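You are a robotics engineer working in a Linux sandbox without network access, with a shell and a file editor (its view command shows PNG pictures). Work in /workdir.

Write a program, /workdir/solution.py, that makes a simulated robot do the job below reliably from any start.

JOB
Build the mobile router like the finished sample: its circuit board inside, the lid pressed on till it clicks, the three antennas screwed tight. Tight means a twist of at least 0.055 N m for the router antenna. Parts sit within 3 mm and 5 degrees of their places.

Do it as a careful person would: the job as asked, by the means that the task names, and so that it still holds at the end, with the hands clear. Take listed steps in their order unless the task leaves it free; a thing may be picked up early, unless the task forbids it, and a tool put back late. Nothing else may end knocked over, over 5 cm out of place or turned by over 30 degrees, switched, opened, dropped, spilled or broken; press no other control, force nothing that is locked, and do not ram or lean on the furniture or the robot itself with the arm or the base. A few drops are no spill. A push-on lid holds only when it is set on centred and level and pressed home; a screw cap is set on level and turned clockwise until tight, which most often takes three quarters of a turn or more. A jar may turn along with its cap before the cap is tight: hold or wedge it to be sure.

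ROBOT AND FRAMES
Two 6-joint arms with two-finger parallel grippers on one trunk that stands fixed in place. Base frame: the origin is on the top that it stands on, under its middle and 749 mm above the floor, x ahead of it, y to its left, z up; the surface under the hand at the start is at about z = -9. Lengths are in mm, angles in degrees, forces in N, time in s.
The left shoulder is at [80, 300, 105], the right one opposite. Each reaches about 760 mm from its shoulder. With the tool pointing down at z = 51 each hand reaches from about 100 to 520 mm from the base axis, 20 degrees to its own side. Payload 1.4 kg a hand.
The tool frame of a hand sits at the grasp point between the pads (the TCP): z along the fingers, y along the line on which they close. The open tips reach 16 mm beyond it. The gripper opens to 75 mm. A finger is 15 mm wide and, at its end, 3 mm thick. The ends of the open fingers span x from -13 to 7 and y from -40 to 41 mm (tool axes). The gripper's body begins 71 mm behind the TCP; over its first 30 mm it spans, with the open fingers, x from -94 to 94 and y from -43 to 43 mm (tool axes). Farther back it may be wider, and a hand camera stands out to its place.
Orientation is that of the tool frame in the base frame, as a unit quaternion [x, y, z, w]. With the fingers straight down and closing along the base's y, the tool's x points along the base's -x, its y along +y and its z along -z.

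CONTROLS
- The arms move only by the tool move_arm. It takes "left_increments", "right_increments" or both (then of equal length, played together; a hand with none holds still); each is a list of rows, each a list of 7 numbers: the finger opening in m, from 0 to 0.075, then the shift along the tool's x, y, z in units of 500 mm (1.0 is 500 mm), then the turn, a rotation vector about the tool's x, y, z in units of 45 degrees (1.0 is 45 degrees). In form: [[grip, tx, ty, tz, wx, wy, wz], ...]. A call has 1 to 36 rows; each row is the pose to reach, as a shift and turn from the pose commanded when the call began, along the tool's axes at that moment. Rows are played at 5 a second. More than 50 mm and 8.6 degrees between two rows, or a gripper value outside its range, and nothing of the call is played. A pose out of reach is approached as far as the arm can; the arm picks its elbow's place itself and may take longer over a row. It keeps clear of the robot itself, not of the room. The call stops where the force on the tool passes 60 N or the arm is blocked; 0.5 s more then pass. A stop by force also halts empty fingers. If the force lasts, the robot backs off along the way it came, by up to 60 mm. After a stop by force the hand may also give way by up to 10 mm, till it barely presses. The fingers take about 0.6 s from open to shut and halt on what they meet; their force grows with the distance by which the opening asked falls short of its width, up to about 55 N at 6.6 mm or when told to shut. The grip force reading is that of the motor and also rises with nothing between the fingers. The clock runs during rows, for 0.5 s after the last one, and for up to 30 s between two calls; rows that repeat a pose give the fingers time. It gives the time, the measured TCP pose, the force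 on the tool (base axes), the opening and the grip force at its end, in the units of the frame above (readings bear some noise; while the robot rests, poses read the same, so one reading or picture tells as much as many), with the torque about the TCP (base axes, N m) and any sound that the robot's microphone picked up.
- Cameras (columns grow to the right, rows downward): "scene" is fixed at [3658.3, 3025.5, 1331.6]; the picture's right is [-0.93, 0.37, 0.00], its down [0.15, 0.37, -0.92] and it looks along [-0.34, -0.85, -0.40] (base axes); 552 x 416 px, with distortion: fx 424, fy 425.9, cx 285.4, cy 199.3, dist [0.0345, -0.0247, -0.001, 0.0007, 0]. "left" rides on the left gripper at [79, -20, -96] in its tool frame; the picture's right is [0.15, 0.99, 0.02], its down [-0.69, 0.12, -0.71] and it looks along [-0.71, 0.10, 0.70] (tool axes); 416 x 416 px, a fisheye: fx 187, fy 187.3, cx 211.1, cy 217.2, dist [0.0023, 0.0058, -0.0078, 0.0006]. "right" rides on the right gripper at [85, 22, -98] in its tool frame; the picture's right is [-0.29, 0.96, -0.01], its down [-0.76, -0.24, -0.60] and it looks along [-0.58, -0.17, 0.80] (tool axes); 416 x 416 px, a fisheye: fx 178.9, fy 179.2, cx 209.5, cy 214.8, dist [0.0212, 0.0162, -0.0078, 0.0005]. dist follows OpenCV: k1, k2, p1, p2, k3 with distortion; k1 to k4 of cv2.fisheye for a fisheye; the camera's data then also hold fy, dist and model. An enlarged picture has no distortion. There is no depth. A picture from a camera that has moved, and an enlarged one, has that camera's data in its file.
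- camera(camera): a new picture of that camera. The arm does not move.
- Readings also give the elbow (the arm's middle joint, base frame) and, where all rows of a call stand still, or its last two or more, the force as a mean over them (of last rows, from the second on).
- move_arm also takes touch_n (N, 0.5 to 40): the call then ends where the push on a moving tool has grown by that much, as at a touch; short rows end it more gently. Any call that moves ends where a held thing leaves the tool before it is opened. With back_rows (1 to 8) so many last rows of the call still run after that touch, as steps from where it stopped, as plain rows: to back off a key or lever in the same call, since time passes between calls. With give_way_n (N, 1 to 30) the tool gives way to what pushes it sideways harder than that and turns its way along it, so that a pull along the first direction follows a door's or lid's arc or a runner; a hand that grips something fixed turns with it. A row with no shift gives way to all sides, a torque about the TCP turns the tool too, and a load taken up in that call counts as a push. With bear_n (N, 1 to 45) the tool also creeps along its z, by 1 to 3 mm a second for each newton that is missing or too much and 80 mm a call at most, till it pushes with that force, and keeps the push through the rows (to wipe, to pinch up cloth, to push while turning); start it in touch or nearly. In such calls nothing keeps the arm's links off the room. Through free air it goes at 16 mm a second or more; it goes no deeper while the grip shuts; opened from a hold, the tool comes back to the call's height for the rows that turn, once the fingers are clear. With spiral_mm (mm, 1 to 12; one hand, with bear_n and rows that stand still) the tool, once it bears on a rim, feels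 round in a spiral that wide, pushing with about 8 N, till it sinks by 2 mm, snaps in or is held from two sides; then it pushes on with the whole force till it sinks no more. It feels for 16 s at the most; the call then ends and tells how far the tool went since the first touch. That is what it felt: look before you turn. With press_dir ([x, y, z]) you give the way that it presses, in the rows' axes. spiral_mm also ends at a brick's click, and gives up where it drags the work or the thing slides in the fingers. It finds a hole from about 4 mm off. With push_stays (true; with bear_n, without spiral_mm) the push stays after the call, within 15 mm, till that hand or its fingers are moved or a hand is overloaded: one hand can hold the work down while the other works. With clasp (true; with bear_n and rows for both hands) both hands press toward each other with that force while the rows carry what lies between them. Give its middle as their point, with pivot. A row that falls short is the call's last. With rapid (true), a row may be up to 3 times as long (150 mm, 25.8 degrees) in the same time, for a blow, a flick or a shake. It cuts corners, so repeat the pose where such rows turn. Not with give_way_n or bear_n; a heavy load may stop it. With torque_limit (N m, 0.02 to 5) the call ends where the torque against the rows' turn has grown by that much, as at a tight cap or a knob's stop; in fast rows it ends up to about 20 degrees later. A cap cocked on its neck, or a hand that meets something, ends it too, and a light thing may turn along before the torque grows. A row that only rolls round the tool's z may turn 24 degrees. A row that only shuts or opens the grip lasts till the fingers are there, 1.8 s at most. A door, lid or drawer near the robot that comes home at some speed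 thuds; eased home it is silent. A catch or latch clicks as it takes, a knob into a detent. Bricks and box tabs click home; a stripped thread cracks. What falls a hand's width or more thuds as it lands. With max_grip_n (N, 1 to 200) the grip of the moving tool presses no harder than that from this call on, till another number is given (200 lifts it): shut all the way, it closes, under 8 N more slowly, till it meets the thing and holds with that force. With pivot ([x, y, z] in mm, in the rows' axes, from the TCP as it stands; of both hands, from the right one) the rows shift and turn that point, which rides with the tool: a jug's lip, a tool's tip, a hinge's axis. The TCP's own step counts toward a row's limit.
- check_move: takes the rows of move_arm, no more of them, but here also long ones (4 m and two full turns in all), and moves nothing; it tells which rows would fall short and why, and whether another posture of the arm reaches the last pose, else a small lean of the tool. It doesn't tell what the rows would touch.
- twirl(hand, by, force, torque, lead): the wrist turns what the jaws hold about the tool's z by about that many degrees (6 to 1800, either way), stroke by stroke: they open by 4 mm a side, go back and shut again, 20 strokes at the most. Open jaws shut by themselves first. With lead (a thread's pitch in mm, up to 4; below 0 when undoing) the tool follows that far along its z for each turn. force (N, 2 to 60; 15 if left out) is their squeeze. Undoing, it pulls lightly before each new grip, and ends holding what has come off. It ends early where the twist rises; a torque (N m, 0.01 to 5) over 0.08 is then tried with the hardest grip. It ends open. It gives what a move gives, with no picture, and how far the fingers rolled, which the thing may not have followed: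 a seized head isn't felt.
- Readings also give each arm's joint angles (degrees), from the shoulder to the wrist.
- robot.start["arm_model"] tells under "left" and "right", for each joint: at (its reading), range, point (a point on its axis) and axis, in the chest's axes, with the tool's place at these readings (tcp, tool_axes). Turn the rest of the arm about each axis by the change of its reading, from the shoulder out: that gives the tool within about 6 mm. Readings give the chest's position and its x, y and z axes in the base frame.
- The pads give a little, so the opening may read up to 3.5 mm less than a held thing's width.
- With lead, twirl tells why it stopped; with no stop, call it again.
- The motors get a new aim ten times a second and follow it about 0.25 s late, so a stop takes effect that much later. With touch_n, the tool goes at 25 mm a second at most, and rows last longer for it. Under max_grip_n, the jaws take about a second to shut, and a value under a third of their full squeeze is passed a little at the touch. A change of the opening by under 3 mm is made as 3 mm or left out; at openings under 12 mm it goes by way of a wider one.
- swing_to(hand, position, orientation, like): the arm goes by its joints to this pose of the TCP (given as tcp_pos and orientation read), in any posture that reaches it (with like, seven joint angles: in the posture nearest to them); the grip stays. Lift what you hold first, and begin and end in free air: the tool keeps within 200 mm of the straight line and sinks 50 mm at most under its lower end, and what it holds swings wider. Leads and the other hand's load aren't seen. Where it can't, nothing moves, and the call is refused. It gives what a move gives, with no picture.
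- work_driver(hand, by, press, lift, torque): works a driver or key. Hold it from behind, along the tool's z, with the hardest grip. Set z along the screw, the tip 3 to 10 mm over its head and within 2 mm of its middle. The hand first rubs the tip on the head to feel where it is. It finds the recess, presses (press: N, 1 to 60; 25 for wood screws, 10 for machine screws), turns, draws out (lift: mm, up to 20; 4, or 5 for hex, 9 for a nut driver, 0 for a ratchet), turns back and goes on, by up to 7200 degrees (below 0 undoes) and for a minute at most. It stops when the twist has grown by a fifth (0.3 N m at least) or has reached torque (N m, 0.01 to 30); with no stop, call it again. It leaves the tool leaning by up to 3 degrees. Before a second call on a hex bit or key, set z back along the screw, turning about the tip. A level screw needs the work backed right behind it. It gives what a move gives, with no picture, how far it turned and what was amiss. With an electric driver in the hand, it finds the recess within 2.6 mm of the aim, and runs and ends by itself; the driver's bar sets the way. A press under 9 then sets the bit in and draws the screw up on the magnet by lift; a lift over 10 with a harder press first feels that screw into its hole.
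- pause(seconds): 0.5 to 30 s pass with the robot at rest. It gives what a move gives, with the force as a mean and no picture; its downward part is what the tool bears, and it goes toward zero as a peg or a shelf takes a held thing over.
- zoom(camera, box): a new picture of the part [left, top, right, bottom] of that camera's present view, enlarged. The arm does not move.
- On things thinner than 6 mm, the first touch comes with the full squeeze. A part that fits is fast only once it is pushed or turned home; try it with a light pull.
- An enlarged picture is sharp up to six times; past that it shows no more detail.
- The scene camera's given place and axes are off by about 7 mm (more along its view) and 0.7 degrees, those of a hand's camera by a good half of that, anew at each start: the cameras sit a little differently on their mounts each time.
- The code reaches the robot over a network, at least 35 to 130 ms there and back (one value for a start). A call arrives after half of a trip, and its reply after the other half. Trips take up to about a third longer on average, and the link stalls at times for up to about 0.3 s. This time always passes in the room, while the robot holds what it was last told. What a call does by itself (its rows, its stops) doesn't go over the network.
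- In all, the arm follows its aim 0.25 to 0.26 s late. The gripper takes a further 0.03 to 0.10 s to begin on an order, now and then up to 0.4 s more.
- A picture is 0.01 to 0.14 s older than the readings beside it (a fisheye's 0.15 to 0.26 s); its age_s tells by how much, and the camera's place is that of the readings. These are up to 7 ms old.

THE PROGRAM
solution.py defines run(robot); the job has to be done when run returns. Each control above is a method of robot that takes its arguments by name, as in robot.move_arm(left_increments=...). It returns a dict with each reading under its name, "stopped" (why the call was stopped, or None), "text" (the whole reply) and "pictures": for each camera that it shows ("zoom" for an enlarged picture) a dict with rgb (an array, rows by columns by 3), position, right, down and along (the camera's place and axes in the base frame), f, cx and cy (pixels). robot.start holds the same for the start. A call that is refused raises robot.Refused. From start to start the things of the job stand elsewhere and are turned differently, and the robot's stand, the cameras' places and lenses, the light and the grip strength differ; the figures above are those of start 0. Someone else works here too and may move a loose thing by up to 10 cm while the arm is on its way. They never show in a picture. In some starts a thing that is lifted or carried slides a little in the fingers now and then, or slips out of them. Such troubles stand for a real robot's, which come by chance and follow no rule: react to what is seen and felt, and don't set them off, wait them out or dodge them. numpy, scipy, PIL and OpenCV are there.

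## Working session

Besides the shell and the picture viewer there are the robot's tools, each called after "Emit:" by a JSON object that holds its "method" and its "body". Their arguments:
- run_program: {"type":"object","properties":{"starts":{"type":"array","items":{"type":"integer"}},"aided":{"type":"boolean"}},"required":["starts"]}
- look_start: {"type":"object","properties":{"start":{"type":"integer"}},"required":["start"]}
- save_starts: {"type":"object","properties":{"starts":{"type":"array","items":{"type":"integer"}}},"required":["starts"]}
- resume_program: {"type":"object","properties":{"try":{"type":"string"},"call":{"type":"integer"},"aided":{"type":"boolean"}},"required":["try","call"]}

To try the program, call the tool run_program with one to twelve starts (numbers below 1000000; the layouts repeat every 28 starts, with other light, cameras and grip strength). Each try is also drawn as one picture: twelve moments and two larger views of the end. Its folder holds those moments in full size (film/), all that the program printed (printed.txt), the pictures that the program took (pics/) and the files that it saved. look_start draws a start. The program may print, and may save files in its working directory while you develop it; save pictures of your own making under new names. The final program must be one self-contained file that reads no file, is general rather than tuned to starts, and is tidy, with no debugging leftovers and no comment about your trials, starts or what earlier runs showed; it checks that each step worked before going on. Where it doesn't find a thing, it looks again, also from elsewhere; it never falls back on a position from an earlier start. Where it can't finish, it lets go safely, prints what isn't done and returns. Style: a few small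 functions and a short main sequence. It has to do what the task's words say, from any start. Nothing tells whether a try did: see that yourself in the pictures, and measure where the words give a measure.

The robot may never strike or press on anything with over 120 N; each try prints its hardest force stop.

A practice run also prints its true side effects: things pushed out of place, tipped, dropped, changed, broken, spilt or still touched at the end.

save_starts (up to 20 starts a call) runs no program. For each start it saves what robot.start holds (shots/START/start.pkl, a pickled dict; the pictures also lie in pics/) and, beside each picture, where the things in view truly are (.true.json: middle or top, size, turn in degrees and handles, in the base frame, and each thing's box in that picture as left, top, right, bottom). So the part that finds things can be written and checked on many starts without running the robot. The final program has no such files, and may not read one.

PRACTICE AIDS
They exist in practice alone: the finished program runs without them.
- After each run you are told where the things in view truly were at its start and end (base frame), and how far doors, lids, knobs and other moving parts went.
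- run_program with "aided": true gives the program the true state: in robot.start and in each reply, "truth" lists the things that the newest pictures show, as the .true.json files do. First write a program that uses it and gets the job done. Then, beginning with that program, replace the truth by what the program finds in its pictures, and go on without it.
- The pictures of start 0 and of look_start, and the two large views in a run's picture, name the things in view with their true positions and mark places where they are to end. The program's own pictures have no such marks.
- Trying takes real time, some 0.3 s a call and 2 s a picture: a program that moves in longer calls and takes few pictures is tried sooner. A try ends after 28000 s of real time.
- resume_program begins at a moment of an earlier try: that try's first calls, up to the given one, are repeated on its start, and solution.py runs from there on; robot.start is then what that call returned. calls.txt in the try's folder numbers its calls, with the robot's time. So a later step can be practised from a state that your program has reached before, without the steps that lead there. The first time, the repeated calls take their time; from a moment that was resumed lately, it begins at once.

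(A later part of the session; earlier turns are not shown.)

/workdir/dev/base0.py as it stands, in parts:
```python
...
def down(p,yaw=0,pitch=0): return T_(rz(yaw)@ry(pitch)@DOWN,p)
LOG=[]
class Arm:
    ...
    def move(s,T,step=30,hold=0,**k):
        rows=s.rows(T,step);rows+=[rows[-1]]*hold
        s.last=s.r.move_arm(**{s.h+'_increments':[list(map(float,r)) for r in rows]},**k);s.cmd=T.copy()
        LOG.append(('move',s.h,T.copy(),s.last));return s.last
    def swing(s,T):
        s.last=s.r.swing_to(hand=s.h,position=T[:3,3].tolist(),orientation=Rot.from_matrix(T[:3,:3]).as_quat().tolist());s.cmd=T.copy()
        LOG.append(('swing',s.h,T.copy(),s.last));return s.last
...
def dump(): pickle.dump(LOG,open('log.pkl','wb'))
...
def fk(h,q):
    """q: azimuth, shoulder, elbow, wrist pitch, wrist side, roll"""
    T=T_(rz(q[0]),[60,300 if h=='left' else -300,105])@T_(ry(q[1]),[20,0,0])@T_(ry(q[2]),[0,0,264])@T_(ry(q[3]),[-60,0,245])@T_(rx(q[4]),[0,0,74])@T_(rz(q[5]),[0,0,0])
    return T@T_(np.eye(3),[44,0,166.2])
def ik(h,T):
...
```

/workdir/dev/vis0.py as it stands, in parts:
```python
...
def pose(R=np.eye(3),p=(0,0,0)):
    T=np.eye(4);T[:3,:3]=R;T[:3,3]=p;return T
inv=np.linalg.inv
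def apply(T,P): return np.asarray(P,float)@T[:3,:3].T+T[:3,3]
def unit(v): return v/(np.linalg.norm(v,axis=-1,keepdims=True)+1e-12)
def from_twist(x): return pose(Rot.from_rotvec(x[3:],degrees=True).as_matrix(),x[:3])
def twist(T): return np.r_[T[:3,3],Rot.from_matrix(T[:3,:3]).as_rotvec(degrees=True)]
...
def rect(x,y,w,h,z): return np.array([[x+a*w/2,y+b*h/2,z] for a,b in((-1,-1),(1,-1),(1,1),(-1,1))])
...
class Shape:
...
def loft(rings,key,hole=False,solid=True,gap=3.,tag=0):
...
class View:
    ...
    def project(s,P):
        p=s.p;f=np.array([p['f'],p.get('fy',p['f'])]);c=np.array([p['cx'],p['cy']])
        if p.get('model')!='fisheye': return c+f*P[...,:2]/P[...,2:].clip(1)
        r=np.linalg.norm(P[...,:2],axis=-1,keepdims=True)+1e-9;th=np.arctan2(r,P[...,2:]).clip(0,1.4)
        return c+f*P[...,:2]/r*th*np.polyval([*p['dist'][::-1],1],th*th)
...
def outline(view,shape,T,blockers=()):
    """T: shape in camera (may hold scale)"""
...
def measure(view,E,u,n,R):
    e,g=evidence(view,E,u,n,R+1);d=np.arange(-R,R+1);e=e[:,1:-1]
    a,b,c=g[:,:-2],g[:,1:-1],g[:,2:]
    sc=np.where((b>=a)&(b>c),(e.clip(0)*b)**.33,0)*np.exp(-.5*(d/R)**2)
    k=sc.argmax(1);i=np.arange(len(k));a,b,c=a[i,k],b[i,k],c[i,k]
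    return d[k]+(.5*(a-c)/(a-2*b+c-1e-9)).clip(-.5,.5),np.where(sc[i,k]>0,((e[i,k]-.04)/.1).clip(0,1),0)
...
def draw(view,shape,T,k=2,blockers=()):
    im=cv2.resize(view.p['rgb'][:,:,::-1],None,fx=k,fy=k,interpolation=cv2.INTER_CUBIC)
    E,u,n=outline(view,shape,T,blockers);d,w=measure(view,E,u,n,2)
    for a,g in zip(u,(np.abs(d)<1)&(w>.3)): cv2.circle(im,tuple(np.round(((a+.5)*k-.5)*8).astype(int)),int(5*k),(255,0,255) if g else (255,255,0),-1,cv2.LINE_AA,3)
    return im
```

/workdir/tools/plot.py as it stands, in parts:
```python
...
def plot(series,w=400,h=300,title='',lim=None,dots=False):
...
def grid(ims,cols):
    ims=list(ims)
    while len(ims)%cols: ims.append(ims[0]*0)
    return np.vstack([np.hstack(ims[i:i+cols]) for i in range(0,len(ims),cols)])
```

View /workdir/v/t.jpg

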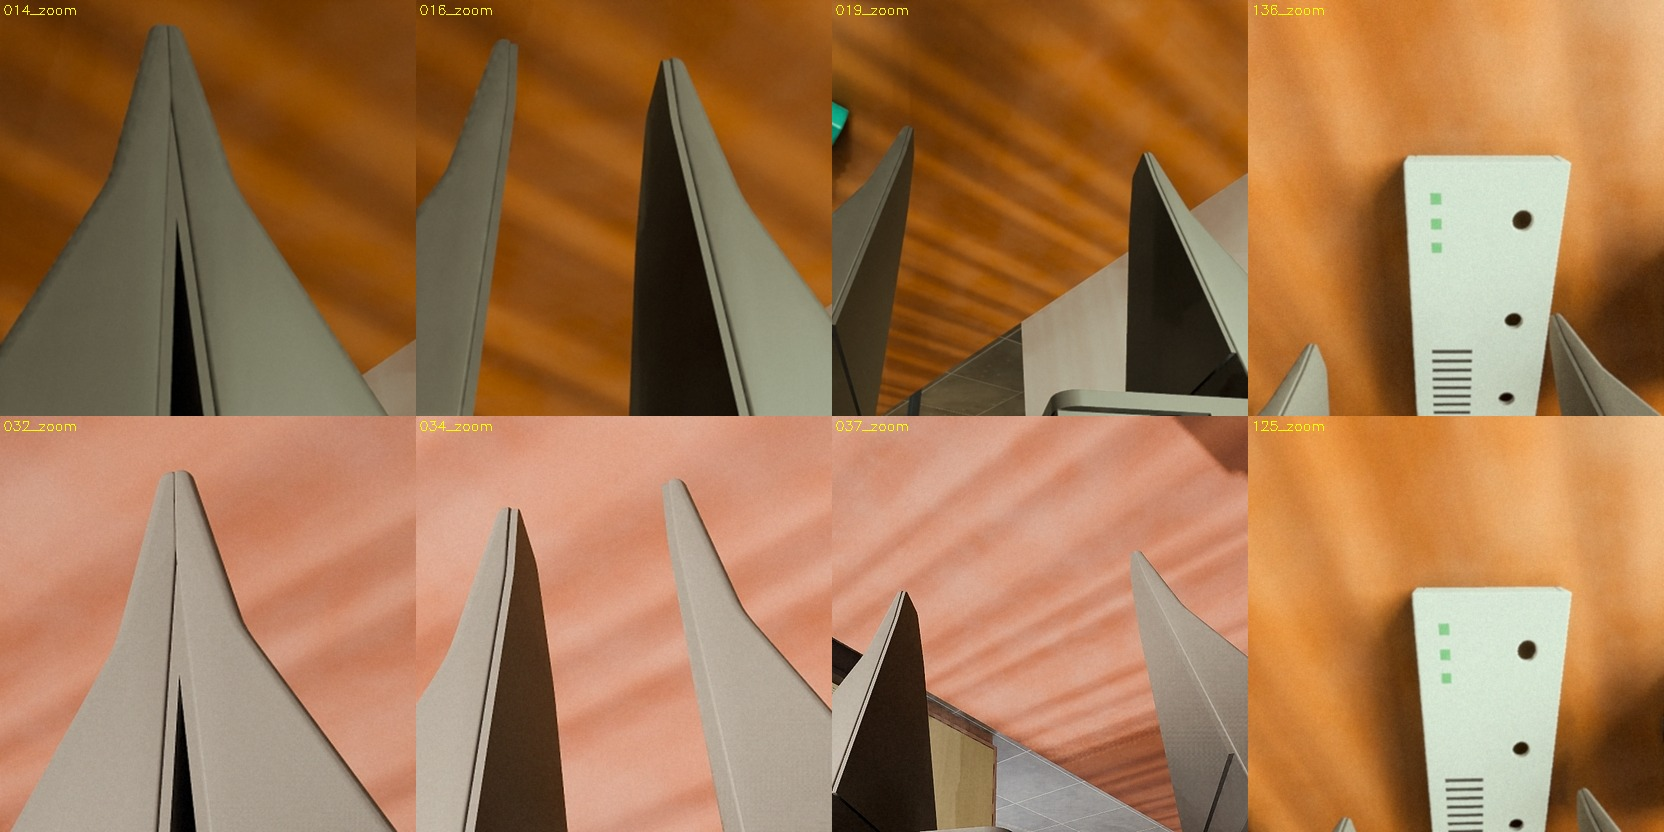

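```bash
cd /workdir; cat > dev/fing.py <<'E'
exec(open('/workdir/dev/base0.py').read());exec(open('/workdir/dev/vis0.py').read())
import glob,os,sys
sys.path.insert(0,'tools')
from plot import *
np.set_printoptions(linewidth=200,suppress=True)
D={}
for run in sorted(glob.glob('runs/008_*')):
    L=pickle.load(open(run+'/log.pkl','rb'));nz=0;st=L[0][3]
    for k,h,a,r in L:
        if k=='move': last=r
        if k!='zoom': continue
        nz+=1
        if nz>6: break
        X=inv(pose(Rot.from_quat(st[h+'_orientation']).as_matrix(),st[h+'_tcp_pos']))@View(st['pictures'][h]).T
        D.setdefault((run[-2:],h),dict(X=X,v=[]))['v'].append((View(r['pictures']['zoom']),last[h+'_width']))
print([[w for v,w in d['v']] for d in D.values()])
def tri(d,obs):
    A=np.zeros((3,3));b=np.zeros(3)
    for i,sg,u in obs:
        v,w=d['v'][i];p=v.p;r=d['X'][:3,:3]@[(u[0]-p['cx'])/p['f'],(u[1]-p['cy'])/p['f'],1];o=d['X'][:3,3]*[1,sg,1]-[0,w/2,0];r=unit(r*[1,sg,1])
        M=np.eye(3)-np.outer(r,r);A+=M;b+=M@o
    return np.linalg.solve(A,b).round(1)
if __name__=='__main__':
  d=D[('15','left')]
  print('tip',tri(d,[(0,-1,(167,26)),(0,1,(167,26)),(1,-1,(515-416,43)),(1,1,(665-416,59)),(2,-1,(912-832,128)),(2,1,(1143-832,152))]))
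  print('kink',tri(d,[(0,-1,(108,178)),(0,1,(237,187)),(1,-1,(447-416,175)),(1,1,(745-416,200)),(2,-1,(865-832,175)),(2,1,(1190-832,213))]))
  d=D[('t9','right')]
  print('tip',tri(d,[(0,-1,(174,55)),(0,1,(174,55)),(1,-1,(517-416,92)),(1,1,(663-416,67)),(2,-1,(907-832,176)),(2,1,(1132-832,136))]))
  print('kink',tri(d,[(0,-1,(116,228)),(0,1,(246,212)),(1,-1,(445-416,240)),(1,1,(745-416,196)),(2,1,(1184-832,189))]))
  ims=[cv2.resize(D[k]['v'][i][0].p['rgb'][y:y+w,x:x+w,::-1],(600,600),interpolation=cv2.INTER_CUBIC) for k,i,x,y,w in ((('15','left'),1,170,40,200),(('15','left'),2,250,140,150))]
  cv2.imwrite('v/t.jpg',(255*(np.hstack(ims)/255)**.5).astype('u1'))
E
python3 dev/fing.py
```

```text
[[0.0, 20.1, 74.8], [0.0, 20.1, 75.0], [0.0, 20.1, 75.0], [0.0, 20.1, 75.0], [0.0, 20.0, 74.7], [0.0, 20.0, 74.4], [0.0, 20.2, 74.5], [0.0, 20.2, 74.9], [0.0, 20.1, 74.9], [0.0, 20.1, 74.9], [0.0, 19.9, 75.0], [0.0, 19.9, 74.5]]
tip [-2.4  2.1 31.9]
kink [-1.3 10.   0.6]
tip [10.6 -0.9  7.9]
kink [ 11.9   5.7 -19. ]
```

View /workdir/v/t.jpg

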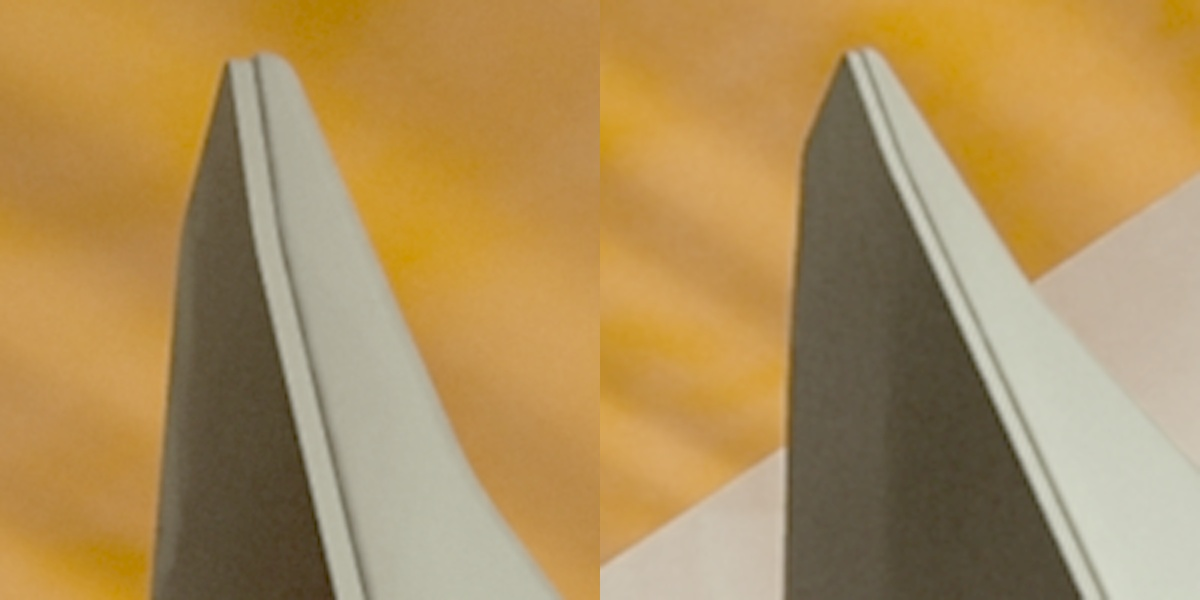

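```bash
cd /workdir; cat > dev/fing2.py <<'E'
__name__='x';exec(open('/workdir/dev/fing.py').read())
P=dict(f0=5,b0=-30,i0=2.5,o0=24,zk=-11,f1=5,b1=-17,i1=1,o1=7.5,f2=5,b2=-13,i2=0,o2=5.5,f3=5,b3=-5,i3=0,o3=3,zt=16)
def fingers(p,w):
    g=type('P',(),p);S=Shape()
    for sg in(-1,1):
        rings=[rect((f+b)/2,sg*(w+i+o)/2,f-b,o-i,z) for z,f,b,i,o in((-40,g.f0,g.b0,g.i0,g.o0),(g.zk,g.f1,g.b1,g.i1,g.o1),(0,g.f2,g.b2,g.i2,g.o2),(g.zt,g.f3,g.b3,g.i3,g.o3))]
        S=S+loft(rings,np.array([-1,0,.9]),solid=False,gap=1.01)
    S.edges=S.edges[S.edges[:,0,2]>-39.9];return S
for d in D.values():
    d['v']=d['v'][1:];v,w=d['v'][1];T=inv(d['X']);M=fingers(P,w)
    best=max((fit(v,M,T@from_twist([a,b,0,0,0,0]),(14,10,8,6),(3,3,3,.4,.4,.4)) for a in(-4,0,4) for b in(-4,0,4)),key=lambda r:r[1]);d['T']=best[0]
keys=list(P);p=dict(P)
for R in (20,14,10,8,6,4,3,3,2,2):
    A=np.eye(len(keys))*.2;b=np.array([P[k]-p[k] for k in keys])*.2;keep=[]
    A[-1,-1]=1e3
    M0=fingers(p,20);dP=[]
    for k in keys:
        for eps in(1e-4,-1e-4):
            e=fingers(dict(p,**{k:p[k]+eps}),20).edges
            if len(e)==len(M0.edges): dP.append((e[:,0]-M0.edges[:,0])/eps);break
    for d in D.values():
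        Js,Ks,ds,ws=[],[],[],[];T=d['T']
        for v,w in d['v']:
            M=fingers(p,w);M.edges[:,5,0]=np.arange(len(M.edges))
            E,u,nn=outline(v,M,T);dd,w=measure(v,E,u,nn,R);i=E[:,5,0].astype(int)
            Js.append(jac(v,E,u,nn,T));Ks.append(np.stack([((v.project(apply(T,E[:,0]+.01*q[i]))-u)*nn).sum(1)*100 for q in dP],1));ds.append(dd);ws.append(w/(1+(dd/(R*.4))**2)**2/(R*R*.4))
        J,K,dd,w=map(np.concatenate,(Js,Ks,ds,ws));W=np.diag(1/np.array([2.5]*3+[.3]*3)**2)
        Hj=J.T@(J*w[:,None])+W;gj=J.T@(w*dd)+W@twist(inv(d['X']@T));C=J.T@(K*w[:,None])
        A+=K.T@(K*w[:,None])-C.T@inv(Hj)@C;b+=K.T@(w*dd)-C.T@inv(Hj)@gj;keep.append((d,Hj,gj,C));d['q']=np.mean((abs(dd)<1)&(w>0));d['H']=Hj
    x=np.linalg.solve(A,b);p={k:p[k]+a for k,a in zip(keys,x)}
    for d,Hj,gj,C in keep: d['T']=d['T']@from_twist(inv(Hj)@(gj-C@x))
print(' '.join(f'{k}={v:.2f}' for k,v in p.items()))
for k,d in D.items(): print(k,round(d['q'],2),'cam',twist(inv(d['X'])@inv(d['T'])).round(1),'tool',twist(d['X']@d['T']).round(1),np.sqrt(np.diag(inv(d['H']))).round(2))
cv2.imwrite('v/t.jpg',grid([draw(v,fingers(p,w),d['T'],1) for d in list(D.values())[::3] for v,w in d['v']],4))
pickle.dump({k:d['T'] for k,d in D.items()},open('dev/fing.pkl','wb'))
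E
python3 dev/fing2.py | tail -13
```

```text
f0=6.99 b0=-33.10 i0=2.48 o0=19.56 zk=-11.48 f1=6.95 b1=-28.81 i1=0.74 o1=7.70 f2=6.78 b2=-18.55 i2=0.03 o2=5.72 f3=6.86 b3=-4.01 i3=-0.11 o3=2.87 zt=15.94
('11', 'left') 0.85 cam [ 2.1 -0.1  2.6  0.   0.1  0.1] tool [ 1.3 -2.3 -2.1  0.1 -0.  -0.1] [0.07 0.02 0.14 0.04 0.14 0.06]
('11', 'right') 0.84 cam [-1.7 -1.8 -3.   0.  -0.1 -0.1] tool [-3.6  1.1  1.2 -0.1 -0.   0. ] [0.07 0.02 0.13 0.06 0.14 0.06]
('15', 'left') 0.81 cam [ 4.2  1.8 -0.7 -0.2 -0.1  0. ] tool [ 0.6 -4.   2.  -0.   0.2 -0.1] [0.07 0.02 0.14 0.05 0.14 0.06]
('15', 'right') 0.74 cam [-0.8 -5.9 -1.1 -0.  -0.1 -0.1] tool [-5.3  0.2 -2.8 -0.1  0.   0. ] [0.08 0.02 0.16 0.07 0.14 0.07]
('20', 'left') 0.61 cam [-0.5  1.3 -7.6  0.5  0.2  0.1] tool [-4.2  0.7  6.2  0.2 -0.5  0. ] [0.11 0.04 0.24 0.06 0.15 0.08]
('20', 'right') 0.86 cam [-1.7 -6.3  2.8  0.   0.3  0.1] tool [-3.3  0.4 -6.2  0.3  0.   0.1] [0.07 0.02 0.13 0.05 0.14 0.06]
('24', 'left') 0.74 cam [-0.5 -3.4 -2.4  0.1  0.   0.2] tool [-4.   1.4 -0.5  0.1 -0.1 -0.1] [0.07 0.03 0.15 0.05 0.14 0.07]
('24', 'right') 0.78 cam [ 4.7 -3.9  5.3 -0.2 -0.4 -0.1] tool [ 1.  -4.3 -6.  -0.4  0.1 -0.1] [0.07 0.02 0.13 0.05 0.16 0.07]
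('27', 'left') 0.8 cam [-1.  -1.1  4.8  0.1  0.2  0.2] tool [ 1.8 -0.1 -4.7  0.3 -0.2 -0. ] [0.08 0.02 0.16 0.07 0.16 0.07]
('27', 'right') 0.77 cam [-3.2 -3.1  3.4 -0.2  0.2  0.3] tool [-0.3  3.1 -4.1  0.3  0.3 -0.1] [0.07 0.02 0.13 0.07 0.15 0.07]
('t9', 'left') 0.66 cam [-2.6 -2.3  4.7 -0.   0.  -0.2] tool [ 2.3  1.9 -5.  -0.1  0.   0.2] [0.08 0.02 0.19 0.09 0.16 0.08]
('t9', 'right') 0.64 cam [ 0.9 -2.1 -0.5 -0.2  0.3  0.2] tool [-1.1 -1.9 -0.7  0.3  0.3  0.1] [0.1  0.02 0.23 0.09 0.16 0.09]
```

View /workdir/v/t.jpg

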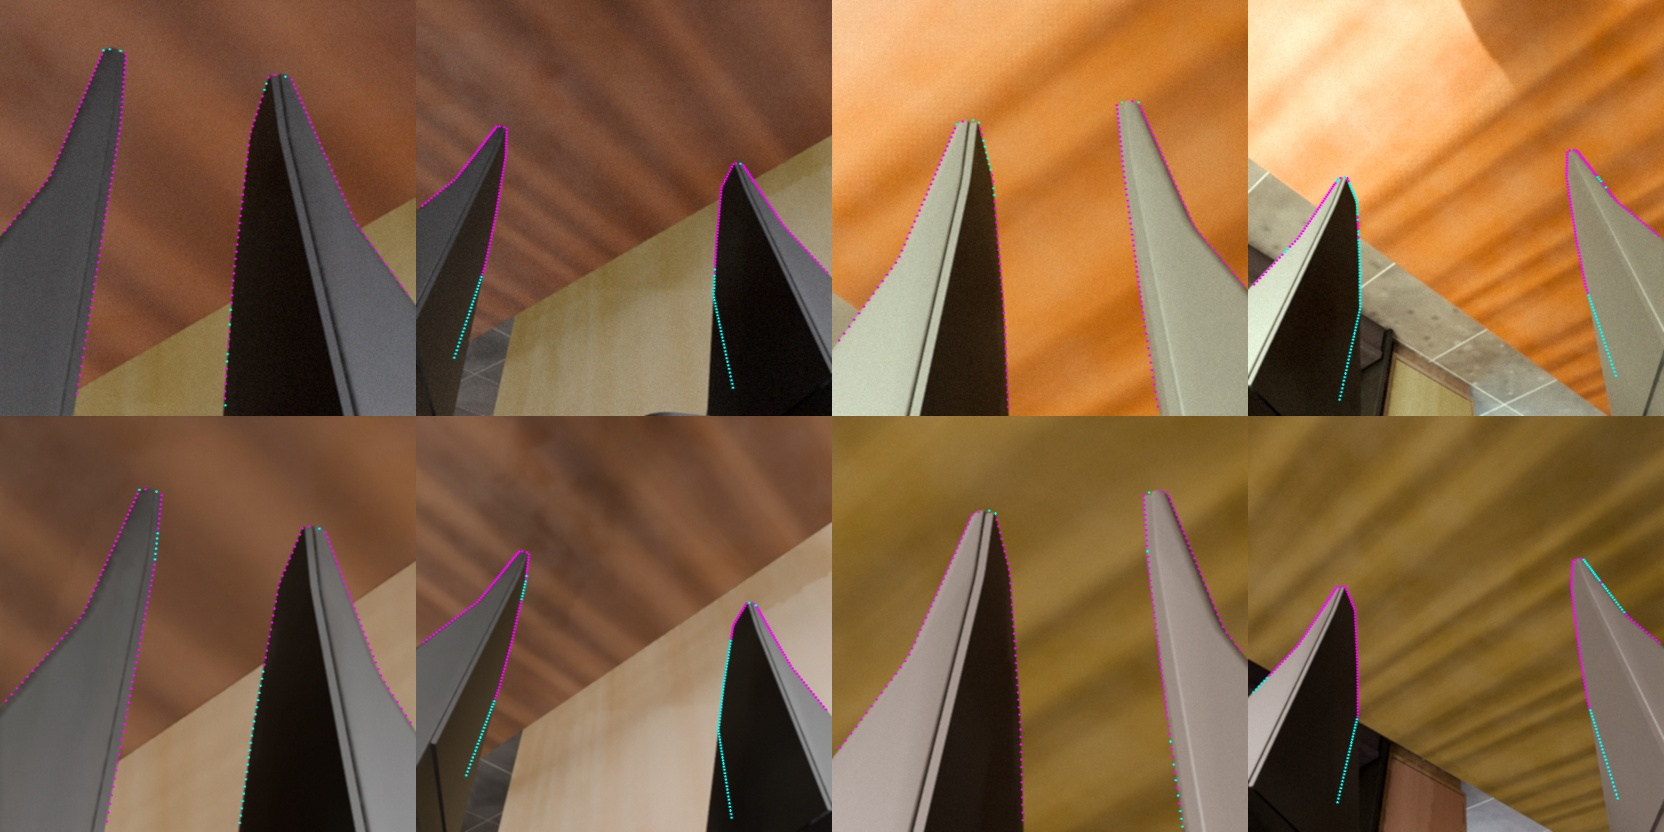

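```bash
cd /workdir; cat > /tmp/a.py <<'E'
exec(open('/workdir/dev/base0.py').read());exec(open('/workdir/dev/vis0.py').read())
import glob
np.set_printoptions(linewidth=200,suppress=True)
def J(h,q):
    T=fk(h,q);o=[]
    for e in np.eye(6):
        U=fk(h,q+.01*e);o.append(np.r_[(U[:3,3]-T[:3,3])/1000,Rot.from_matrix(U[:3,:3]@T[:3,:3].T).as_rotvec()]/np.radians(.01))
    return np.array(o).T
for run in sorted(glob.glob('runs/00[68]_*'))[:6]:
    L=pickle.load(open(run+'/log.pkl','rb'))
    for hh in('left','right'):
      X=[];Y=[]
      for k,h,T,r in L:
        if k=='move' and h==hh:
            q=ik(h,pose(Rot.from_quat(r[h+'_orientation']).as_matrix(),r[h+'_tcp_pos']))
            X.append(ik(h,T)-q);Y.append(-J(h,q).T@np.r_[r[h+'_force'],r[h+'_ft_torque']])
      if not X: continue
      X,Y=np.array(X),np.array(Y);K=(X*Y).sum(0)/(X*X).sum(0)
      print(run,hh,'K',np.degrees(K).round(1),'res deg',((Y-X*K)/K).std(0).round(2),'mean',((Y-X*K)/K).mean(0).round(2),'|d|',np.percentile(abs(X),70,axis=0).round(2))
E
python3 /tmp/a.py
```

```text
runs/006_start0 right K [ 12.4 -15.9  82.3 -76.1  -9.5  10.8] res deg [0.71 0.73 0.26 0.38 0.57 0.33] mean [-0.03  0.33  0.13 -0.06 -0.04 -0.09] |d| [0.5  1.27 0.93 0.58 0.63 0.75]
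runs/006_start16 right K [ 11.8 -18.7  87.5 -70.1  -9.3  12.6] res deg [0.71 0.61 0.24 0.25 0.52 0.26] mean [-0.07  0.38  0.1  -0.02 -0.07 -0.07] |d| [0.46 1.26 0.97 0.81 0.64 0.68]
runs/006_start9 right K [  9.2 -20.4  92.1 -80.5  -8.   12.4] res deg [0.96 0.55 0.22 0.23 0.6  0.26] mean [ 0.13  0.46  0.02  0.08  0.09 -0.05] |d| [0.47 1.2  1.   0.75 0.73 0.73]
runs/008_start11 left K [ 25.9  -9.6  54.7 -15.   -0.8   1.8] res deg [0.37 2.15 0.47 2.32 9.73 1.86] mean [-0.01  0.28 -0.13  0.22  2.19  0.37] |d| [0.36 0.98 1.02 0.77 0.66 0.76]
runs/008_start11 right K [ 24.1   3.2  53.  -15.6   0.    0.5] res deg [  0.48   7.47   0.49   2.04 519.6    6.59] mean [ -0.17   0.11  -0.18   0.26 152.57  -0.34] |d| [0.4  0.96 0.87 0.65 0.56 0.61]
runs/008_start15 left K [25.5 -2.9 68.5 -5.8 -3.9  3.7] res deg [ 0.34 10.05  0.42  7.45  1.88  0.97] mean [ 0.07  2.13  0.1  -0.59  0.02  0.15] |d| [0.42 1.21 0.92 0.65 0.57 0.68]
runs/008_start15 right K [17.1  7.3 50.8  5.3  4.4  3.3] res deg [0.51 2.86 0.52 5.6  1.62 0.82] mean [ 0.18  0.22  0.04  0.59 -0.23  0.27] |d| [0.42 0.93 0.75 0.54 0.59 0.68]
runs/008_start20 left K [-1.  -1.4  5.8 -3.9  0.5 -0.1] res deg [11.89 14.8   7.03  8.62 15.54 52.13] mean [-1.06  1.09  1.82 -0.77 -1.14  3.02] |d| [0.69 1.88 1.63 1.16 0.6  1.1 ]
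runs/008_start20 right K [  5.3  -2.7  26.8 -10.   -1.5  -0.2] res deg [ 2.56  8.68  1.47  3.38  6.94 18.45] mean [ 0.3  -0.42  0.18 -0.61  0.25 -0.14] |d| [0.52 0.94 1.1  0.79 0.92 1.44]
```

```bash
cd /workdir; python3 - <<'E'
s=open('/tmp/a.py').read();exec(s[:s.index('for run')])
from scipy.optimize import least_squares
for run in sorted(glob.glob('runs/00[68]_*'))[2:5]:
    L=pickle.load(open(run+'/log.pkl','rb'))
    D=[]
    for k,h,T,r in L:
        if k=='move' and h=='right':
            q=ik(h,pose(Rot.from_quat(r[h+'_orientation']).as_matrix(),r[h+'_tcp_pos']))
            D.append((J(h,q),np.radians(ik(h,T)-q),np.r_[r[h+'_force'],r[h+'_ft_torque']]))
    def res(x):
        o=[]
        for j,d,w in D:
            S=np.diag([1,1,1,x[7],x[7],x[7]]);A=j.T@S
            o.append(w+S@np.linalg.solve(A.T@A+x[6]**2*np.eye(6),A.T@(x[:6]*d+x[8:14])))
        return np.array(o)
    S=least_squares(lambda x:(res(x)*[1,1,1,20,20,20]).ravel(),[80,80,80,10,10,10,.05,.2,0,0,0,0,0,0]);print(run,S.x.round(2),res(S.x).std(0).round(2),np.array([w for _,_,w in D]).std(0).round(2))
E
```

```text
runs/006_start9 [ 13.43  13.97 118.28 -23.16   4.08  18.89  -0.    -0.     0.02  -0.1    0.15  -0.11  -0.01  -0.01] [0.81 0.9  0.79 0.03 0.03 0.04] [2.68 3.62 1.56 0.06 0.03 0.05]
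runs/008_start11 [ 33.21  16.36 110.22  21.47  20.73   9.49   0.21   0.1   -0.13   0.08  -0.4   -0.04   0.02  -0.07] [0.86 1.49 0.86 0.04 0.03 0.02] [1.26 2.43 1.66 0.06 0.04 0.04]
runs/008_start15 [30.54 23.39 88.43 35.89 32.81 26.61  0.18  0.06  0.1   0.05  0.02  0.05  0.02  0.05] [0.8  1.38 0.81 0.03 0.03 0.02] [1.23 1.86 1.73 0.04 0.04 0.04]
```

```bash
cd /workdir; cat > dev/e3.py <<'E'
def play(A,qs,**k):
    rows=[]
    for q in qs:
        X=fk(A.h,q);D=inv(A.cmd)@X;rows.append([float(v) for v in [A.grip/1000,*(D[:3,3]/500),*(Rot.from_matrix(D[:3,:3]).as_rotvec(degrees=True)/45)]])
    A.last=A.r.move_arm(**{A.h+'_increments':rows},**k);A.cmd=X.copy();LOG.append(('move',A.h,X.copy(),A.last))
    return ik(A.h,A.pose())
def run(robot):
    L,R=Arm(robot,'left'),Arm(robot,'right')
    out=[];o2=[];o3=[];sg=np.array([1,1,-1,1,1,1]);DEAD=np.array([.45,1.2,1,.75,.65,.7])
    try:
        T0=down([260,-60,100],20)
        R.swing(down([260,-60,130],20))
        R.move(T0,hold=3);q0=ik('right',T0)
        for rep in range(2):
            play(R,[q0-3*sg]*2)
            for d in np.arange(0,2,.05):
                out.append([d,*((play(R,[q0+d*sg])-q0)*sg)])
        rng=np.random.default_rng(0)
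        for i in range(20):
            t=q0+rng.normal(0,.5,6)
            o2.append(play(R,[t+DEAD*a*(-1)**k for k,a in enumerate(np.linspace(3,1,12))]+[t])-t)
        for i in range(20):
            t=q0+rng.normal(0,.5,6)
            o2.append(play(R,[t+DEAD*a*(-1)**(k//2) for k,a in enumerate(np.linspace(2,.8,20))]+[t])-t)
    finally: dump();np.save('out.npy',out);np.save('o2.npy',o2)
E
cat dev/base0.py dev/e3.py > solution.py
```

```text
(no output)
```

Emit:
{"method": "run_program", "body": {"starts": [16]}}

```text
start 16: the program crashed; ended at 69 s after 85 calls; force stops 0; side effects: none; picture: runs/009_start16/film.png
truly, at the start (base frame, mm): router bottom shell middle [194.0, -105.0, 15.0], turned 107.0 degrees; router circuit board middle [382.0, -285.0, 4.0], turned -85.0 degrees; router lid middle [373.0, -23.0, 5.0], turned -114.0 degrees; router antenna middle [142.0, 175.0, 40.0], turned 134.0 degrees; router antenna middle [167.0, 138.0, 40.0], turned 34.0 degrees; router antenna middle [191.0, 102.0, 40.0], turned 61.0 degrees; antenna holder middle [167.0, 138.0, 8.0], turned -56.0 degrees
truly, at the end (base frame, mm): router bottom shell middle [194.0, -105.0, 15.0], turned 107.0 degrees; router circuit board middle [382.0, -285.0, 4.0], turned -85.0 degrees; router lid middle [373.0, -23.0, 5.0], turned -114.0 degrees; router antenna middle [142.0, 175.0, 40.0], turned 134.0 degrees; router antenna middle [167.0, 138.0, 40.0], turned 34.0 degrees; router antenna middle [191.0, 102.0, 40.0], turned 61.0 degrees; antenna holder middle [167.0, 138.0, 8.0], turned -56.0 degrees
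Traceback (most recent call last):
  File "solution.py", line 105, in run
    o2.append(play(R,[t+DEAD*a*(-1)**k for k,a in enumerate(np.linspace(3,1,12))]+[t])-t)
              ~~~~^^^^^^^^^^^^^^^^^^^^^^^^^^^^^^^^^^^^^^^^^^^^^^^^^^^^^^^^^^^^^^^^^^^^
  File "solution.py", line 89, in play
    A.last=A.r.move_arm(**{A.h+'_increments':rows},**k);A.cmd=X.copy();LOG.append(('move',A.h,X.copy(),A.last))
           ~~~~~~~~~~~~^^^^^^^^^^^^^^^^^^^^^^^^^^^^^^^^
Refused: row 2 steps farther than a row can; nothing moved
```

```bash
cd /workdir; cat > /tmp/a.py <<'E'
import sys;sys.path.insert(0,'/workdir/tools')
from plot import *
d=np.load('runs/009_start16/out.npy');D=[d[:40],d[40:]]
cv2.imwrite('v/t.png',grid([plot([(d[:,0],d[:,j+1]) for d in D],title=f'joint {j}',lim=(0,2,-1.5,1.7)) for j in range(6)],3))
o=np.load('runs/009_start16/o2.npy')
for a in (o[:20],o[20:]): print(a.mean(0).round(2),a.std(0).round(2))
E
python3 /tmp/a.py
```

```text
nan nan
nan nan/tmp/a.py:6: RuntimeWarning: Mean of empty slice.
  for a in (o[:20],o[20:]): print(a.mean(0).round(2),a.std(0).round(2))
numpy/_core/_methods.py:144: RuntimeWarning: invalid value encountered in scalar divide
  ret = ret.dtype.type(ret / rcount)
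numpy/_core/_methods.py:222: RuntimeWarning: Degrees of freedom <= 0 for slice
  ret = _var(a, axis=axis, dtype=dtype, out=out, ddof=ddof,
numpy/_core/_methods.py:180: RuntimeWarning: invalid value encountered in divide
  arrmean = um.true_divide(arrmean, div, out=arrmean,
numpy/_core/_methods.py:214: RuntimeWarning: invalid value encountered in scalar divide
  ret = ret.dtype.type(ret / rcount)
```

View /workdir/v/t.png

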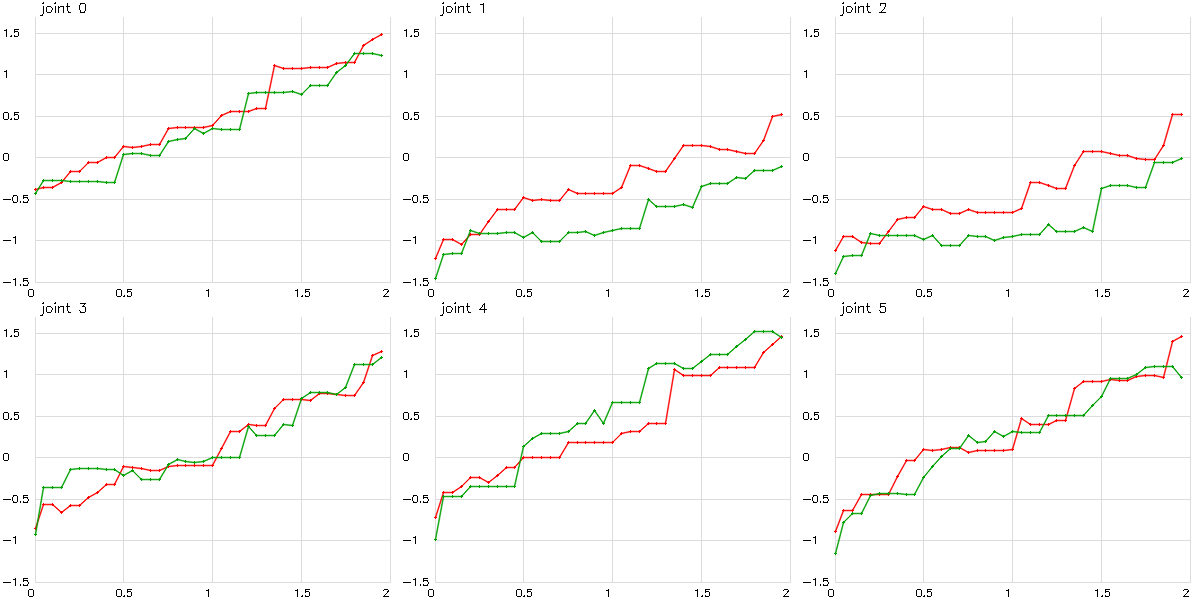

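```bash
cd /workdir; cat > /tmp/a.py <<'E'
exec(open('/workdir/dev/base0.py').read());exec(open('/workdir/dev/vis0.py').read())
np.set_printoptions(linewidth=200,suppress=True)
L=pickle.load(open('runs/009_start16/log.pkl','rb'))
pT=pP=None
for k,h,T,r in L[2:44]:
    P=pose(Rot.from_quat(r[h+'_orientation']).as_matrix(),r[h+'_tcp_pos'])
    if pT is not None: print(r['time'],twist(inv(pP)@P).round(1),r[h+'_force'],r[h+'_joint angles'])
    else: print(twist(inv(L[5][2])@L[6][2]).round(2))
    pT,pP=T,P
E
python3 /tmp/a.py
```

```text
[ 0.06  0.15  0.05  0.07  0.02 -0.  ]
4.7 [ 5.3  8.7 -0.5  1.6  0.2 -1. ] [-2.7, -4.1, -2.3] [46.2, 16.2, 0.0, 91.2, 71.5, 89.3, 25.7]
5.5 [ 0.2 -0.7  0.5  0.4  0.2  0.2] [-3.1, -3.3, -1.4] [46.2, 16.5, 0.0, 91.0, 71.9, 89.6, 25.9]
6.2 [-0.  0.  0.  0. -0.  0.] [-2.3, -3.9, -1.1] [46.2, 16.5, 0.0, 91.0, 71.9, 89.6, 25.9]
7.2 [-0.   0.3  0.   0.  -0.1  0.1] [-2.0, -2.6, -1.3] [46.3, 16.5, 0.0, 91.0, 71.9, 89.6, 26.1]
8.0 [ 0.6  0.1  0.7  0.2  0.2 -0.1] [-2.3, -4.1, -2.2] [46.4, 16.6, 0.0, 91.0, 72.0, 89.7, 26.1]
8.8 [-0.  0.  0.  0. -0.  0.] [-2.3, -3.9, -1.1] [46.4, 16.6, 0.0, 91.0, 72.0, 89.7, 26.1]
9.6 [ 0.1  0.8  0.1 -0.   0.1 -0.1] [-2.3, -4.8, -2.2] [46.6, 16.7, 0.0, 90.9, 72.0, 89.7, 26.2]
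10.4 [-0.4  0.   0.2  0.1  0.   0.2] [-2.4, -3.6, -2.3] [46.6, 16.9, 0.0, 90.7, 72.1, 89.8, 26.4]
11.2 [ 0.3  0.1 -0.1  0.1  0.   0.1] [-2.2, -4.0, -1.4] [46.6, 16.9, 0.0, 90.7, 72.2, 89.9, 26.6]
12.0 [-0. -0. -0.  0.  0.  0.] [-1.8, -4.1, -2.6] [46.6, 16.9, 0.0, 90.7, 72.2, 89.9, 26.6]
12.8 [0.5 0.3 0.1 0.2 0.2 0. ] [-2.8, -4.4, -1.8] [46.7, 17.0, 0.0, 90.6, 72.3, 90.0, 26.6]
13.6 [ 0.1 -0.2  0.   0.   0.   0. ] [-1.7, -4.0, -2.6] [46.7, 17.0, 0.0, 90.6, 72.4, 90.0, 26.6]
14.4 [-0.   0.1  0.1  0.   0.   0. ] [-2.7, -4.5, -1.8] [46.7, 17.0, 0.0, 90.6, 72.4, 90.0, 26.6]
15.2 [0.2 0.2 0.1 0.  0.  0. ] [-2.0, -4.2, -1.4] [46.8, 17.0, 0.0, 90.6, 72.3, 90.0, 26.6]
15.9 [0. 0. 0. 0. 0. 0.] [-1.6, -2.1, -1.6] [46.8, 17.0, 0.0, 90.6, 72.3, 90.0, 26.7]
16.7 [ 0.3  0.3  0.5  0.2  0.  -0.2] [-3.3, -4.4, -2.3] [46.9, 17.2, 0.0, 90.6, 72.4, 90.1, 26.7]
17.5 [ 0.2 -0.  -0.1 -0.   0.   0. ] [-1.5, -3.8, -1.9] [47.0, 17.2, 0.0, 90.6, 72.5, 90.2, 26.7]
18.3 [ 0.  0.  0. -0.  0.  0.] [-2.7, -3.8, -1.5] [47.0, 17.2, 0.0, 90.6, 72.5, 90.2, 26.7]
19.1 [ 0.  0.  0. -0.  0.  0.] [-3.2, -3.6, -2.1] [47.0, 17.2, 0.0, 90.6, 72.5, 90.2, 26.7]
19.9 [ 0.  0.  0. -0.  0.  0.] [-3.3, -4.6, -1.6] [47.0, 17.2, 0.0, 90.6, 72.5, 90.2, 26.7]
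20.7 [ 0.1  0.1 -0.  -0.   0.   0. ] [-2.2, -3.4, -1.6] [47.0, 17.2, 0.0, 90.6, 72.5, 90.2, 26.7]
21.6 [0.8 0.3 0.1 0.2 0.2 0.2] [-3.9, -3.9, -1.9] [47.0, 17.2, 0.0, 90.5, 72.6, 90.3, 27.1]
22.4 [-0.3  0.3 -0.   0.1  0.1 -0.1] [-2.8, -5.0, -2.3] [47.1, 17.4, 0.0, 90.3, 72.8, 90.4, 27.1]
23.2 [ 0.  0.  0. -0.  0. -0.] [-2.4, -3.4, -1.7] [47.1, 17.4, 0.0, 90.3, 72.8, 90.4, 27.1]
24.0 [ 0.3 -0.4 -0.1  0.1  0.   0. ] [-2.9, -3.7, -1.8] [47.1, 17.4, 0.0, 90.3, 72.9, 90.5, 27.1]
24.8 [ 0.2  0.2 -0.  -0.  -0.   0. ] [-3.2, -3.7, -2.0] [47.2, 17.4, 0.0, 90.3, 73.0, 90.5, 27.1]
25.6 [-0. -0.  0. -0. -0.  0.] [-3.0, -4.9, -1.5] [47.2, 17.4, 0.0, 90.3, 73.0, 90.5, 27.1]
26.6 [ 0.2  1.1 -0.2  0.6 -0.2 -0.1] [-3.2, -4.1, -2.2] [47.7, 17.4, 0.0, 90.2, 73.0, 91.0, 27.3]
27.3 [-0.3  0.2  0.1 -0.   0.1  0.1] [-2.9, -3.7, -1.7] [47.7, 17.6, 0.0, 90.0, 73.1, 91.0, 27.5]
28.1 [-0.  0.  0. -0.  0. -0.] [-3.0, -4.6, -2.2] [47.7, 17.6, 0.0, 90.0, 73.1, 91.0, 27.5]
28.9 [-0.  0.  0. -0.  0. -0.] [-2.9, -4.3, -2.1] [47.7, 17.6, 0.0, 90.0, 73.1, 91.0, 27.5]
29.7 [ 0.1  0.  -0.  -0.  -0.   0. ] [-2.2, -3.2, -1.9] [47.7, 17.6, 0.0, 90.0, 73.1, 91.0, 27.6]
30.5 [ 0.3 -0.4 -0.1  0.1  0.  -0. ] [-2.0, -4.3, -1.8] [47.7, 17.6, 0.0, 90.0, 73.2, 91.1, 27.5]
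31.3 [ 0.  0.  0.  0.  0. -0.] [-0.9, -3.1, -1.6] [47.7, 17.6, 0.0, 90.0, 73.3, 91.1, 27.5]
32.1 [ 0.2  0.2 -0.   0.   0.  -0. ] [-2.2, -4.9, -2.2] [47.8, 17.6, 0.0, 90.0, 73.3, 91.1, 27.6]
32.9 [ 0.1  0.  -0.   0.   0.  -0. ] [-3.0, -3.9, -2.4] [47.8, 17.6, 0.0, 90.0, 73.3, 91.1, 27.6]
33.7 [ 0.  0.  0.  0.  0. -0.] [-2.0, -4.5, -2.0] [47.8, 17.6, 0.0, 90.0, 73.3, 91.1, 27.6]
34.5 [ 0.2  0.5  0.1  0.2  0.  -0.2] [-2.0, -4.6, -1.4] [47.9, 17.7, 0.0, 89.8, 73.4, 91.3, 27.6]
35.3 [-0.2  0.6 -0.1  0.2  0.2  0.4] [-2.4, -4.0, -1.5] [48.0, 18.0, 0.0, 89.5, 73.8, 91.4, 27.9]
36.0 [ 0.2 -0.   0.1  0.1  0.   0. ] [-2.4, -3.8, -2.2] [48.1, 18.1, 0.0, 89.4, 73.8, 91.4, 27.9]
37.0 [ -6.6 -14.5  -2.6  -4.3  -1.3   0.7] [3.0, 2.6, 1.4] [43.8, 14.9, 0.0, 92.6, 70.6, 88.2, 24.5]
```

```bash
cd /workdir; mkdir -p src; cat > src/10_geometry.py <<'E'
"""Builds the mobile router: board into the shell, lid pressed on, three antennas screwed tight.

Parts are found by fitting outline models to the hand cameras' pictures. The same fits calibrate
the arms, whose readings are off by several degrees. Lengths are in mm, angles in degrees.
"""
import itertools

import cv2
import numpy as np
from numpy.linalg import inv, norm, solve
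from scipy.spatial import ConvexHull
from scipy.spatial.transform import Rotation


class Trouble(Exception):
    """A step did not work."""


# ---------------------------------------------------------------- poses (4 x 4 matrices)

def pose(rotation=np.eye(3), position=(0, 0, 0)):
    matrix = np.eye(4)
    matrix[:3, :3], matrix[:3, 3] = rotation, position
    return matrix


def shift(x=0., y=0., z=0.):
    return pose(position=(x, y, z))


def turn(axis, angle):
    i, j = {"x": (1, 2), "y": (2, 0), "z": (0, 1)}[axis]
    matrix, cos, sin = np.eye(4), np.cos(np.radians(angle)), np.sin(np.radians(angle))
    matrix[i, i], matrix[i, j], matrix[j, i], matrix[j, j] = cos, -sin, sin, cos
    return matrix


def from_twist(vector):
    return pose(cv2.Rodrigues(np.radians(np.array(vector[3:], float)))[0], vector[:3])


def twist(matrix):
    """Shift and rotation vector of a pose."""
    return np.r_[matrix[:3, 3], Rotation.from_matrix(matrix[:3, :3]).as_rotvec(degrees=True)]


def apply(matrix, points):
    return np.asarray(points, float) @ matrix[:3, :3].T + matrix[:3, 3]


def unit(vectors):
    return vectors / (norm(vectors, axis=-1, keepdims=True) + 1e-12)


def heading(vector):
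    return np.degrees(np.arctan2(vector[1], vector[0]))


def tilt(matrix):
    return np.degrees(np.arccos(np.clip(matrix[2, 2], -1, 1)))


def flat(x, y, z, yaw):
    return shift(x, y, z) @ turn("z", yaw)


def derivative(function, x, indices=None):
    """Numerical Jacobian; columns other than indices stay zero."""
    base, steps = function(x), np.eye(len(x)) * 1e-3
    columns = np.zeros((len(base), len(x)))
    for i in range(len(x)) if indices is None else indices:
        columns[:, i] = (function(x + steps[i]) - base) / 1e-3
    return columns


DOWN = turn("y", 180)


# ---------------------------------------------------------------- arm kinematics
# Joints: swing, shoulder, elbow, wrist pitch, wrist lean, roll.

SHOULDER = {"left": np.array([60., 300, 105]), "right": np.array([60., -300, 105])}
JOINT_MIN = np.array([-140, -80, 22, -85, -85, -114])
JOINT_MAX = np.array([140, 110, 165, 86, 85, 114])
FRICTION = np.array([.45, 1.2, 1., .72, .65, .68])  # how far a moving joint trails its command
BACKLASH = np.array([.18, .07, .03, .08, .1, .06])


def forward(side, q):
    chain = pose(position=SHOULDER[side]) @ turn("z", q[0]) @ shift(20) @ turn("y", q[1])
    chain = chain @ shift(z=264) @ turn("y", q[2]) @ shift(-60, 0, 245) @ turn("y", q[3])
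    return chain @ shift(z=74) @ turn("x", q[4]) @ turn("z", q[5]) @ shift(44, 0, 166.2)


def inverse(side, tool):
    wrist = apply(tool, [-44, 0, -166.2]) - SHOULDER[side]
    swing = heading(wrist)
    r = DOWN @ turn("z", -swing) @ tool
    pitch, roll = 180 + heading((r[2, 2], r[0, 2])), heading((r[1, 1], r[1, 0]))
    out, _, up = apply(turn("z", -swing), wrist) - apply(turn("y", pitch), [0, 0, 74]) - [20, 0, 0]
    span, upper, fore = np.hypot(out, up), 264, np.hypot(60, 245)
    cosines = [(span**2 + upper**2 - fore**2) / (2 * upper * span),
               (span**2 - upper**2 - fore**2) / (2 * upper * fore)]
    rise, bend = np.degrees(np.arccos(np.clip(cosines, -1, 1)))
    shoulder, elbow = heading((up, out)) - rise, bend + heading((245, 60))
    return np.array([swing, shoulder, elbow, pitch - shoulder - elbow, -np.degrees(np.arcsin(r[1, 2])), roll])


def gravity_load(side, q):
    """Rough torque (N m) that the arm's own weight puts on each joint."""
    def energy(q):
        hand = apply(forward(side, q), [-30, 0, -120])[2]
        upper, fore = np.radians([q[1], q[1] + q[2]])
        return np.array([1.2 * hand + 581 * np.cos(upper) + 245 * np.cos(fore) + 60 * np.sin(fore)])
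    return -9.81e-3 * np.degrees(derivative(energy, q, range(1, 5))[0])


E
cat > dev/e6.py <<'E'
import pickle
np.set_printoptions(linewidth=200,suppress=True)
class A0:
    def __init__(s,robot,side):
        s.robot=robot;s.side=side;s.read(robot.start);s.aim=s.q.copy();s.grip=75;s.push=np.zeros(6)
    def read(s,r):
        s.r=r;s.q=inverse(s.side,pose(Rotation.from_quat(r[s.side+'_orientation']).as_matrix(),r[s.side+'_tcp_pos']))
    def play(s,aims,**k):
        o=inv(forward(s.side,s.aim))
        rows=[[s.grip/1000,*(twist(o@forward(s.side,a))/[500,500,500,45,45,45]).tolist()] for a in aims]
        s.read(s.robot.move_arm(**{s.side+'_increments':rows},**k));s.aim=np.array(aims[-1])
    def swing(s,T):
        s.read(s.robot.swing_to(hand=s.side,position=T[:3,3].tolist(),orientation=Rotation.from_matrix(T[:3,:3]).as_quat().tolist()));s.aim=inverse(s.side,T)
    def servo(s,goal,tip,mode,n=8):
        errs=[]
        for i in range(n):
            f=lambda q:twist(inv(goal@tip)@forward(s.side,q)@tip)/[.25,.25,.6,.6,.6,.3]
            J=derivative(f,s.q);e=-solve(J.T@J+np.eye(6)*(1 if i else 0),J.T@f(s.q))
            d=np.sign(e)*(abs(e)>.04);lag=(s.aim-s.q)*d
            if mode==0: aim=s.q+e+d*FRICTION
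            if mode==1: aim=s.q+e*.8+d*np.maximum(lag,FRICTION*.85)
            if mode==2: aim=s.q+e*.6+d*np.maximum(lag,FRICTION*.95)
            if i==0: aim=s.q+e+d*FRICTION*.9
            aim=np.where(d!=0,aim,s.aim)
            s.play([aim]*(2 if i==0 else 1))
            errs.append(twist(inv(goal@tip)@forward(s.side,s.q)@tip))
        return errs
def run(robot):
    A=A0(robot,'right');T0=flat(260,-60,100,20)@DOWN
    A.swing(shift(z=30)@T0);A.play([inverse('right',T0)]*3)
    rng=np.random.default_rng(0);out={}
    for k in range(8):
        for mode in range(3):
            out.setdefault(mode,[]).append(A.servo(T0@from_twist(rng.normal(0,[3,3,3,.5,.5,.5])),shift(z=70),mode))
    for m,e in out.items():
        e=np.array(e);print(m,'xy',np.sqrt((e[...,:2]**2).sum(2).mean(0)).round(2),'z',np.sqrt((e[...,2]**2).mean(0)).round(2),'ang',np.sqrt((e[...,3:]**2).sum(2).mean(0)).round(2))
    def probe(tag):
        a=A.aim.copy();A.play([a+1.5,a+2.5,a+2.5,a+1,a,a,a]);u=A.q-a;A.play([a-1.5,a-2.5,a-2.5,a-1,a,a,a]);print(tag,'offset',((u+A.q-a)/2).round(2),'dead',((u-A.q+a)/2).round(2))
    probe('after servo')
    t=A.r['time'];q=A.q.copy();A.swing(forward('right',A.q));print('swing',A.r['time']-t,(A.q-q).round(2));probe('after swing')
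    A.grip=0;T0=flat(280,-200,60,20)@DOWN;A.swing(shift(z=30)@T0);A.play([inverse('right',T0)]*3)
    show=lambda tag:print(tag,A.r['stopped'],A.r['time'],twist(inv(T0)@forward('right',A.q)).round(1),A.r['right_force'],[l for l in A.r['text'].split('\n') if not l.startswith(('left_','right_','chest','head','time'))])
    show('above')
    A.play([inverse('right',T0@shift(z=z)) for z in range(4,80,4)],touch_n=5);show('touch')
    A.aim=A.q.copy();A.play([inverse('right',shift(z=z)@forward('right',A.q)) for z in (20,40,50)]);probe('after touch')
    A.swing(T0);A.play([inverse('right',T0@shift(z=z)) for z in range(4,80,4)],touch_n=5);A.aim=A.q.copy()
    for F in (10,25,44):
        A.play([A.aim]*12,bear_n=F);show(f'bear {F}');A.aim=A.q.copy()
    A.play([inverse('right',shift(z=z)@forward('right',A.q)) for z in (20,40,50)]);probe('after bear')
    A.swing(T0)
    for z in (20,40,45,50,55,60,70,80,90):
        A.play([inverse('right',T0@shift(z=z))]*2);show(f'z {z}');print('     ',(A.aim-A.q).round(2))
    A.play([inverse('right',T0@shift(z=z)) for z in (60,30,0)])
E
cat src/10_geometry.py dev/e6.py > solution.py
```

```text
(no output)
```

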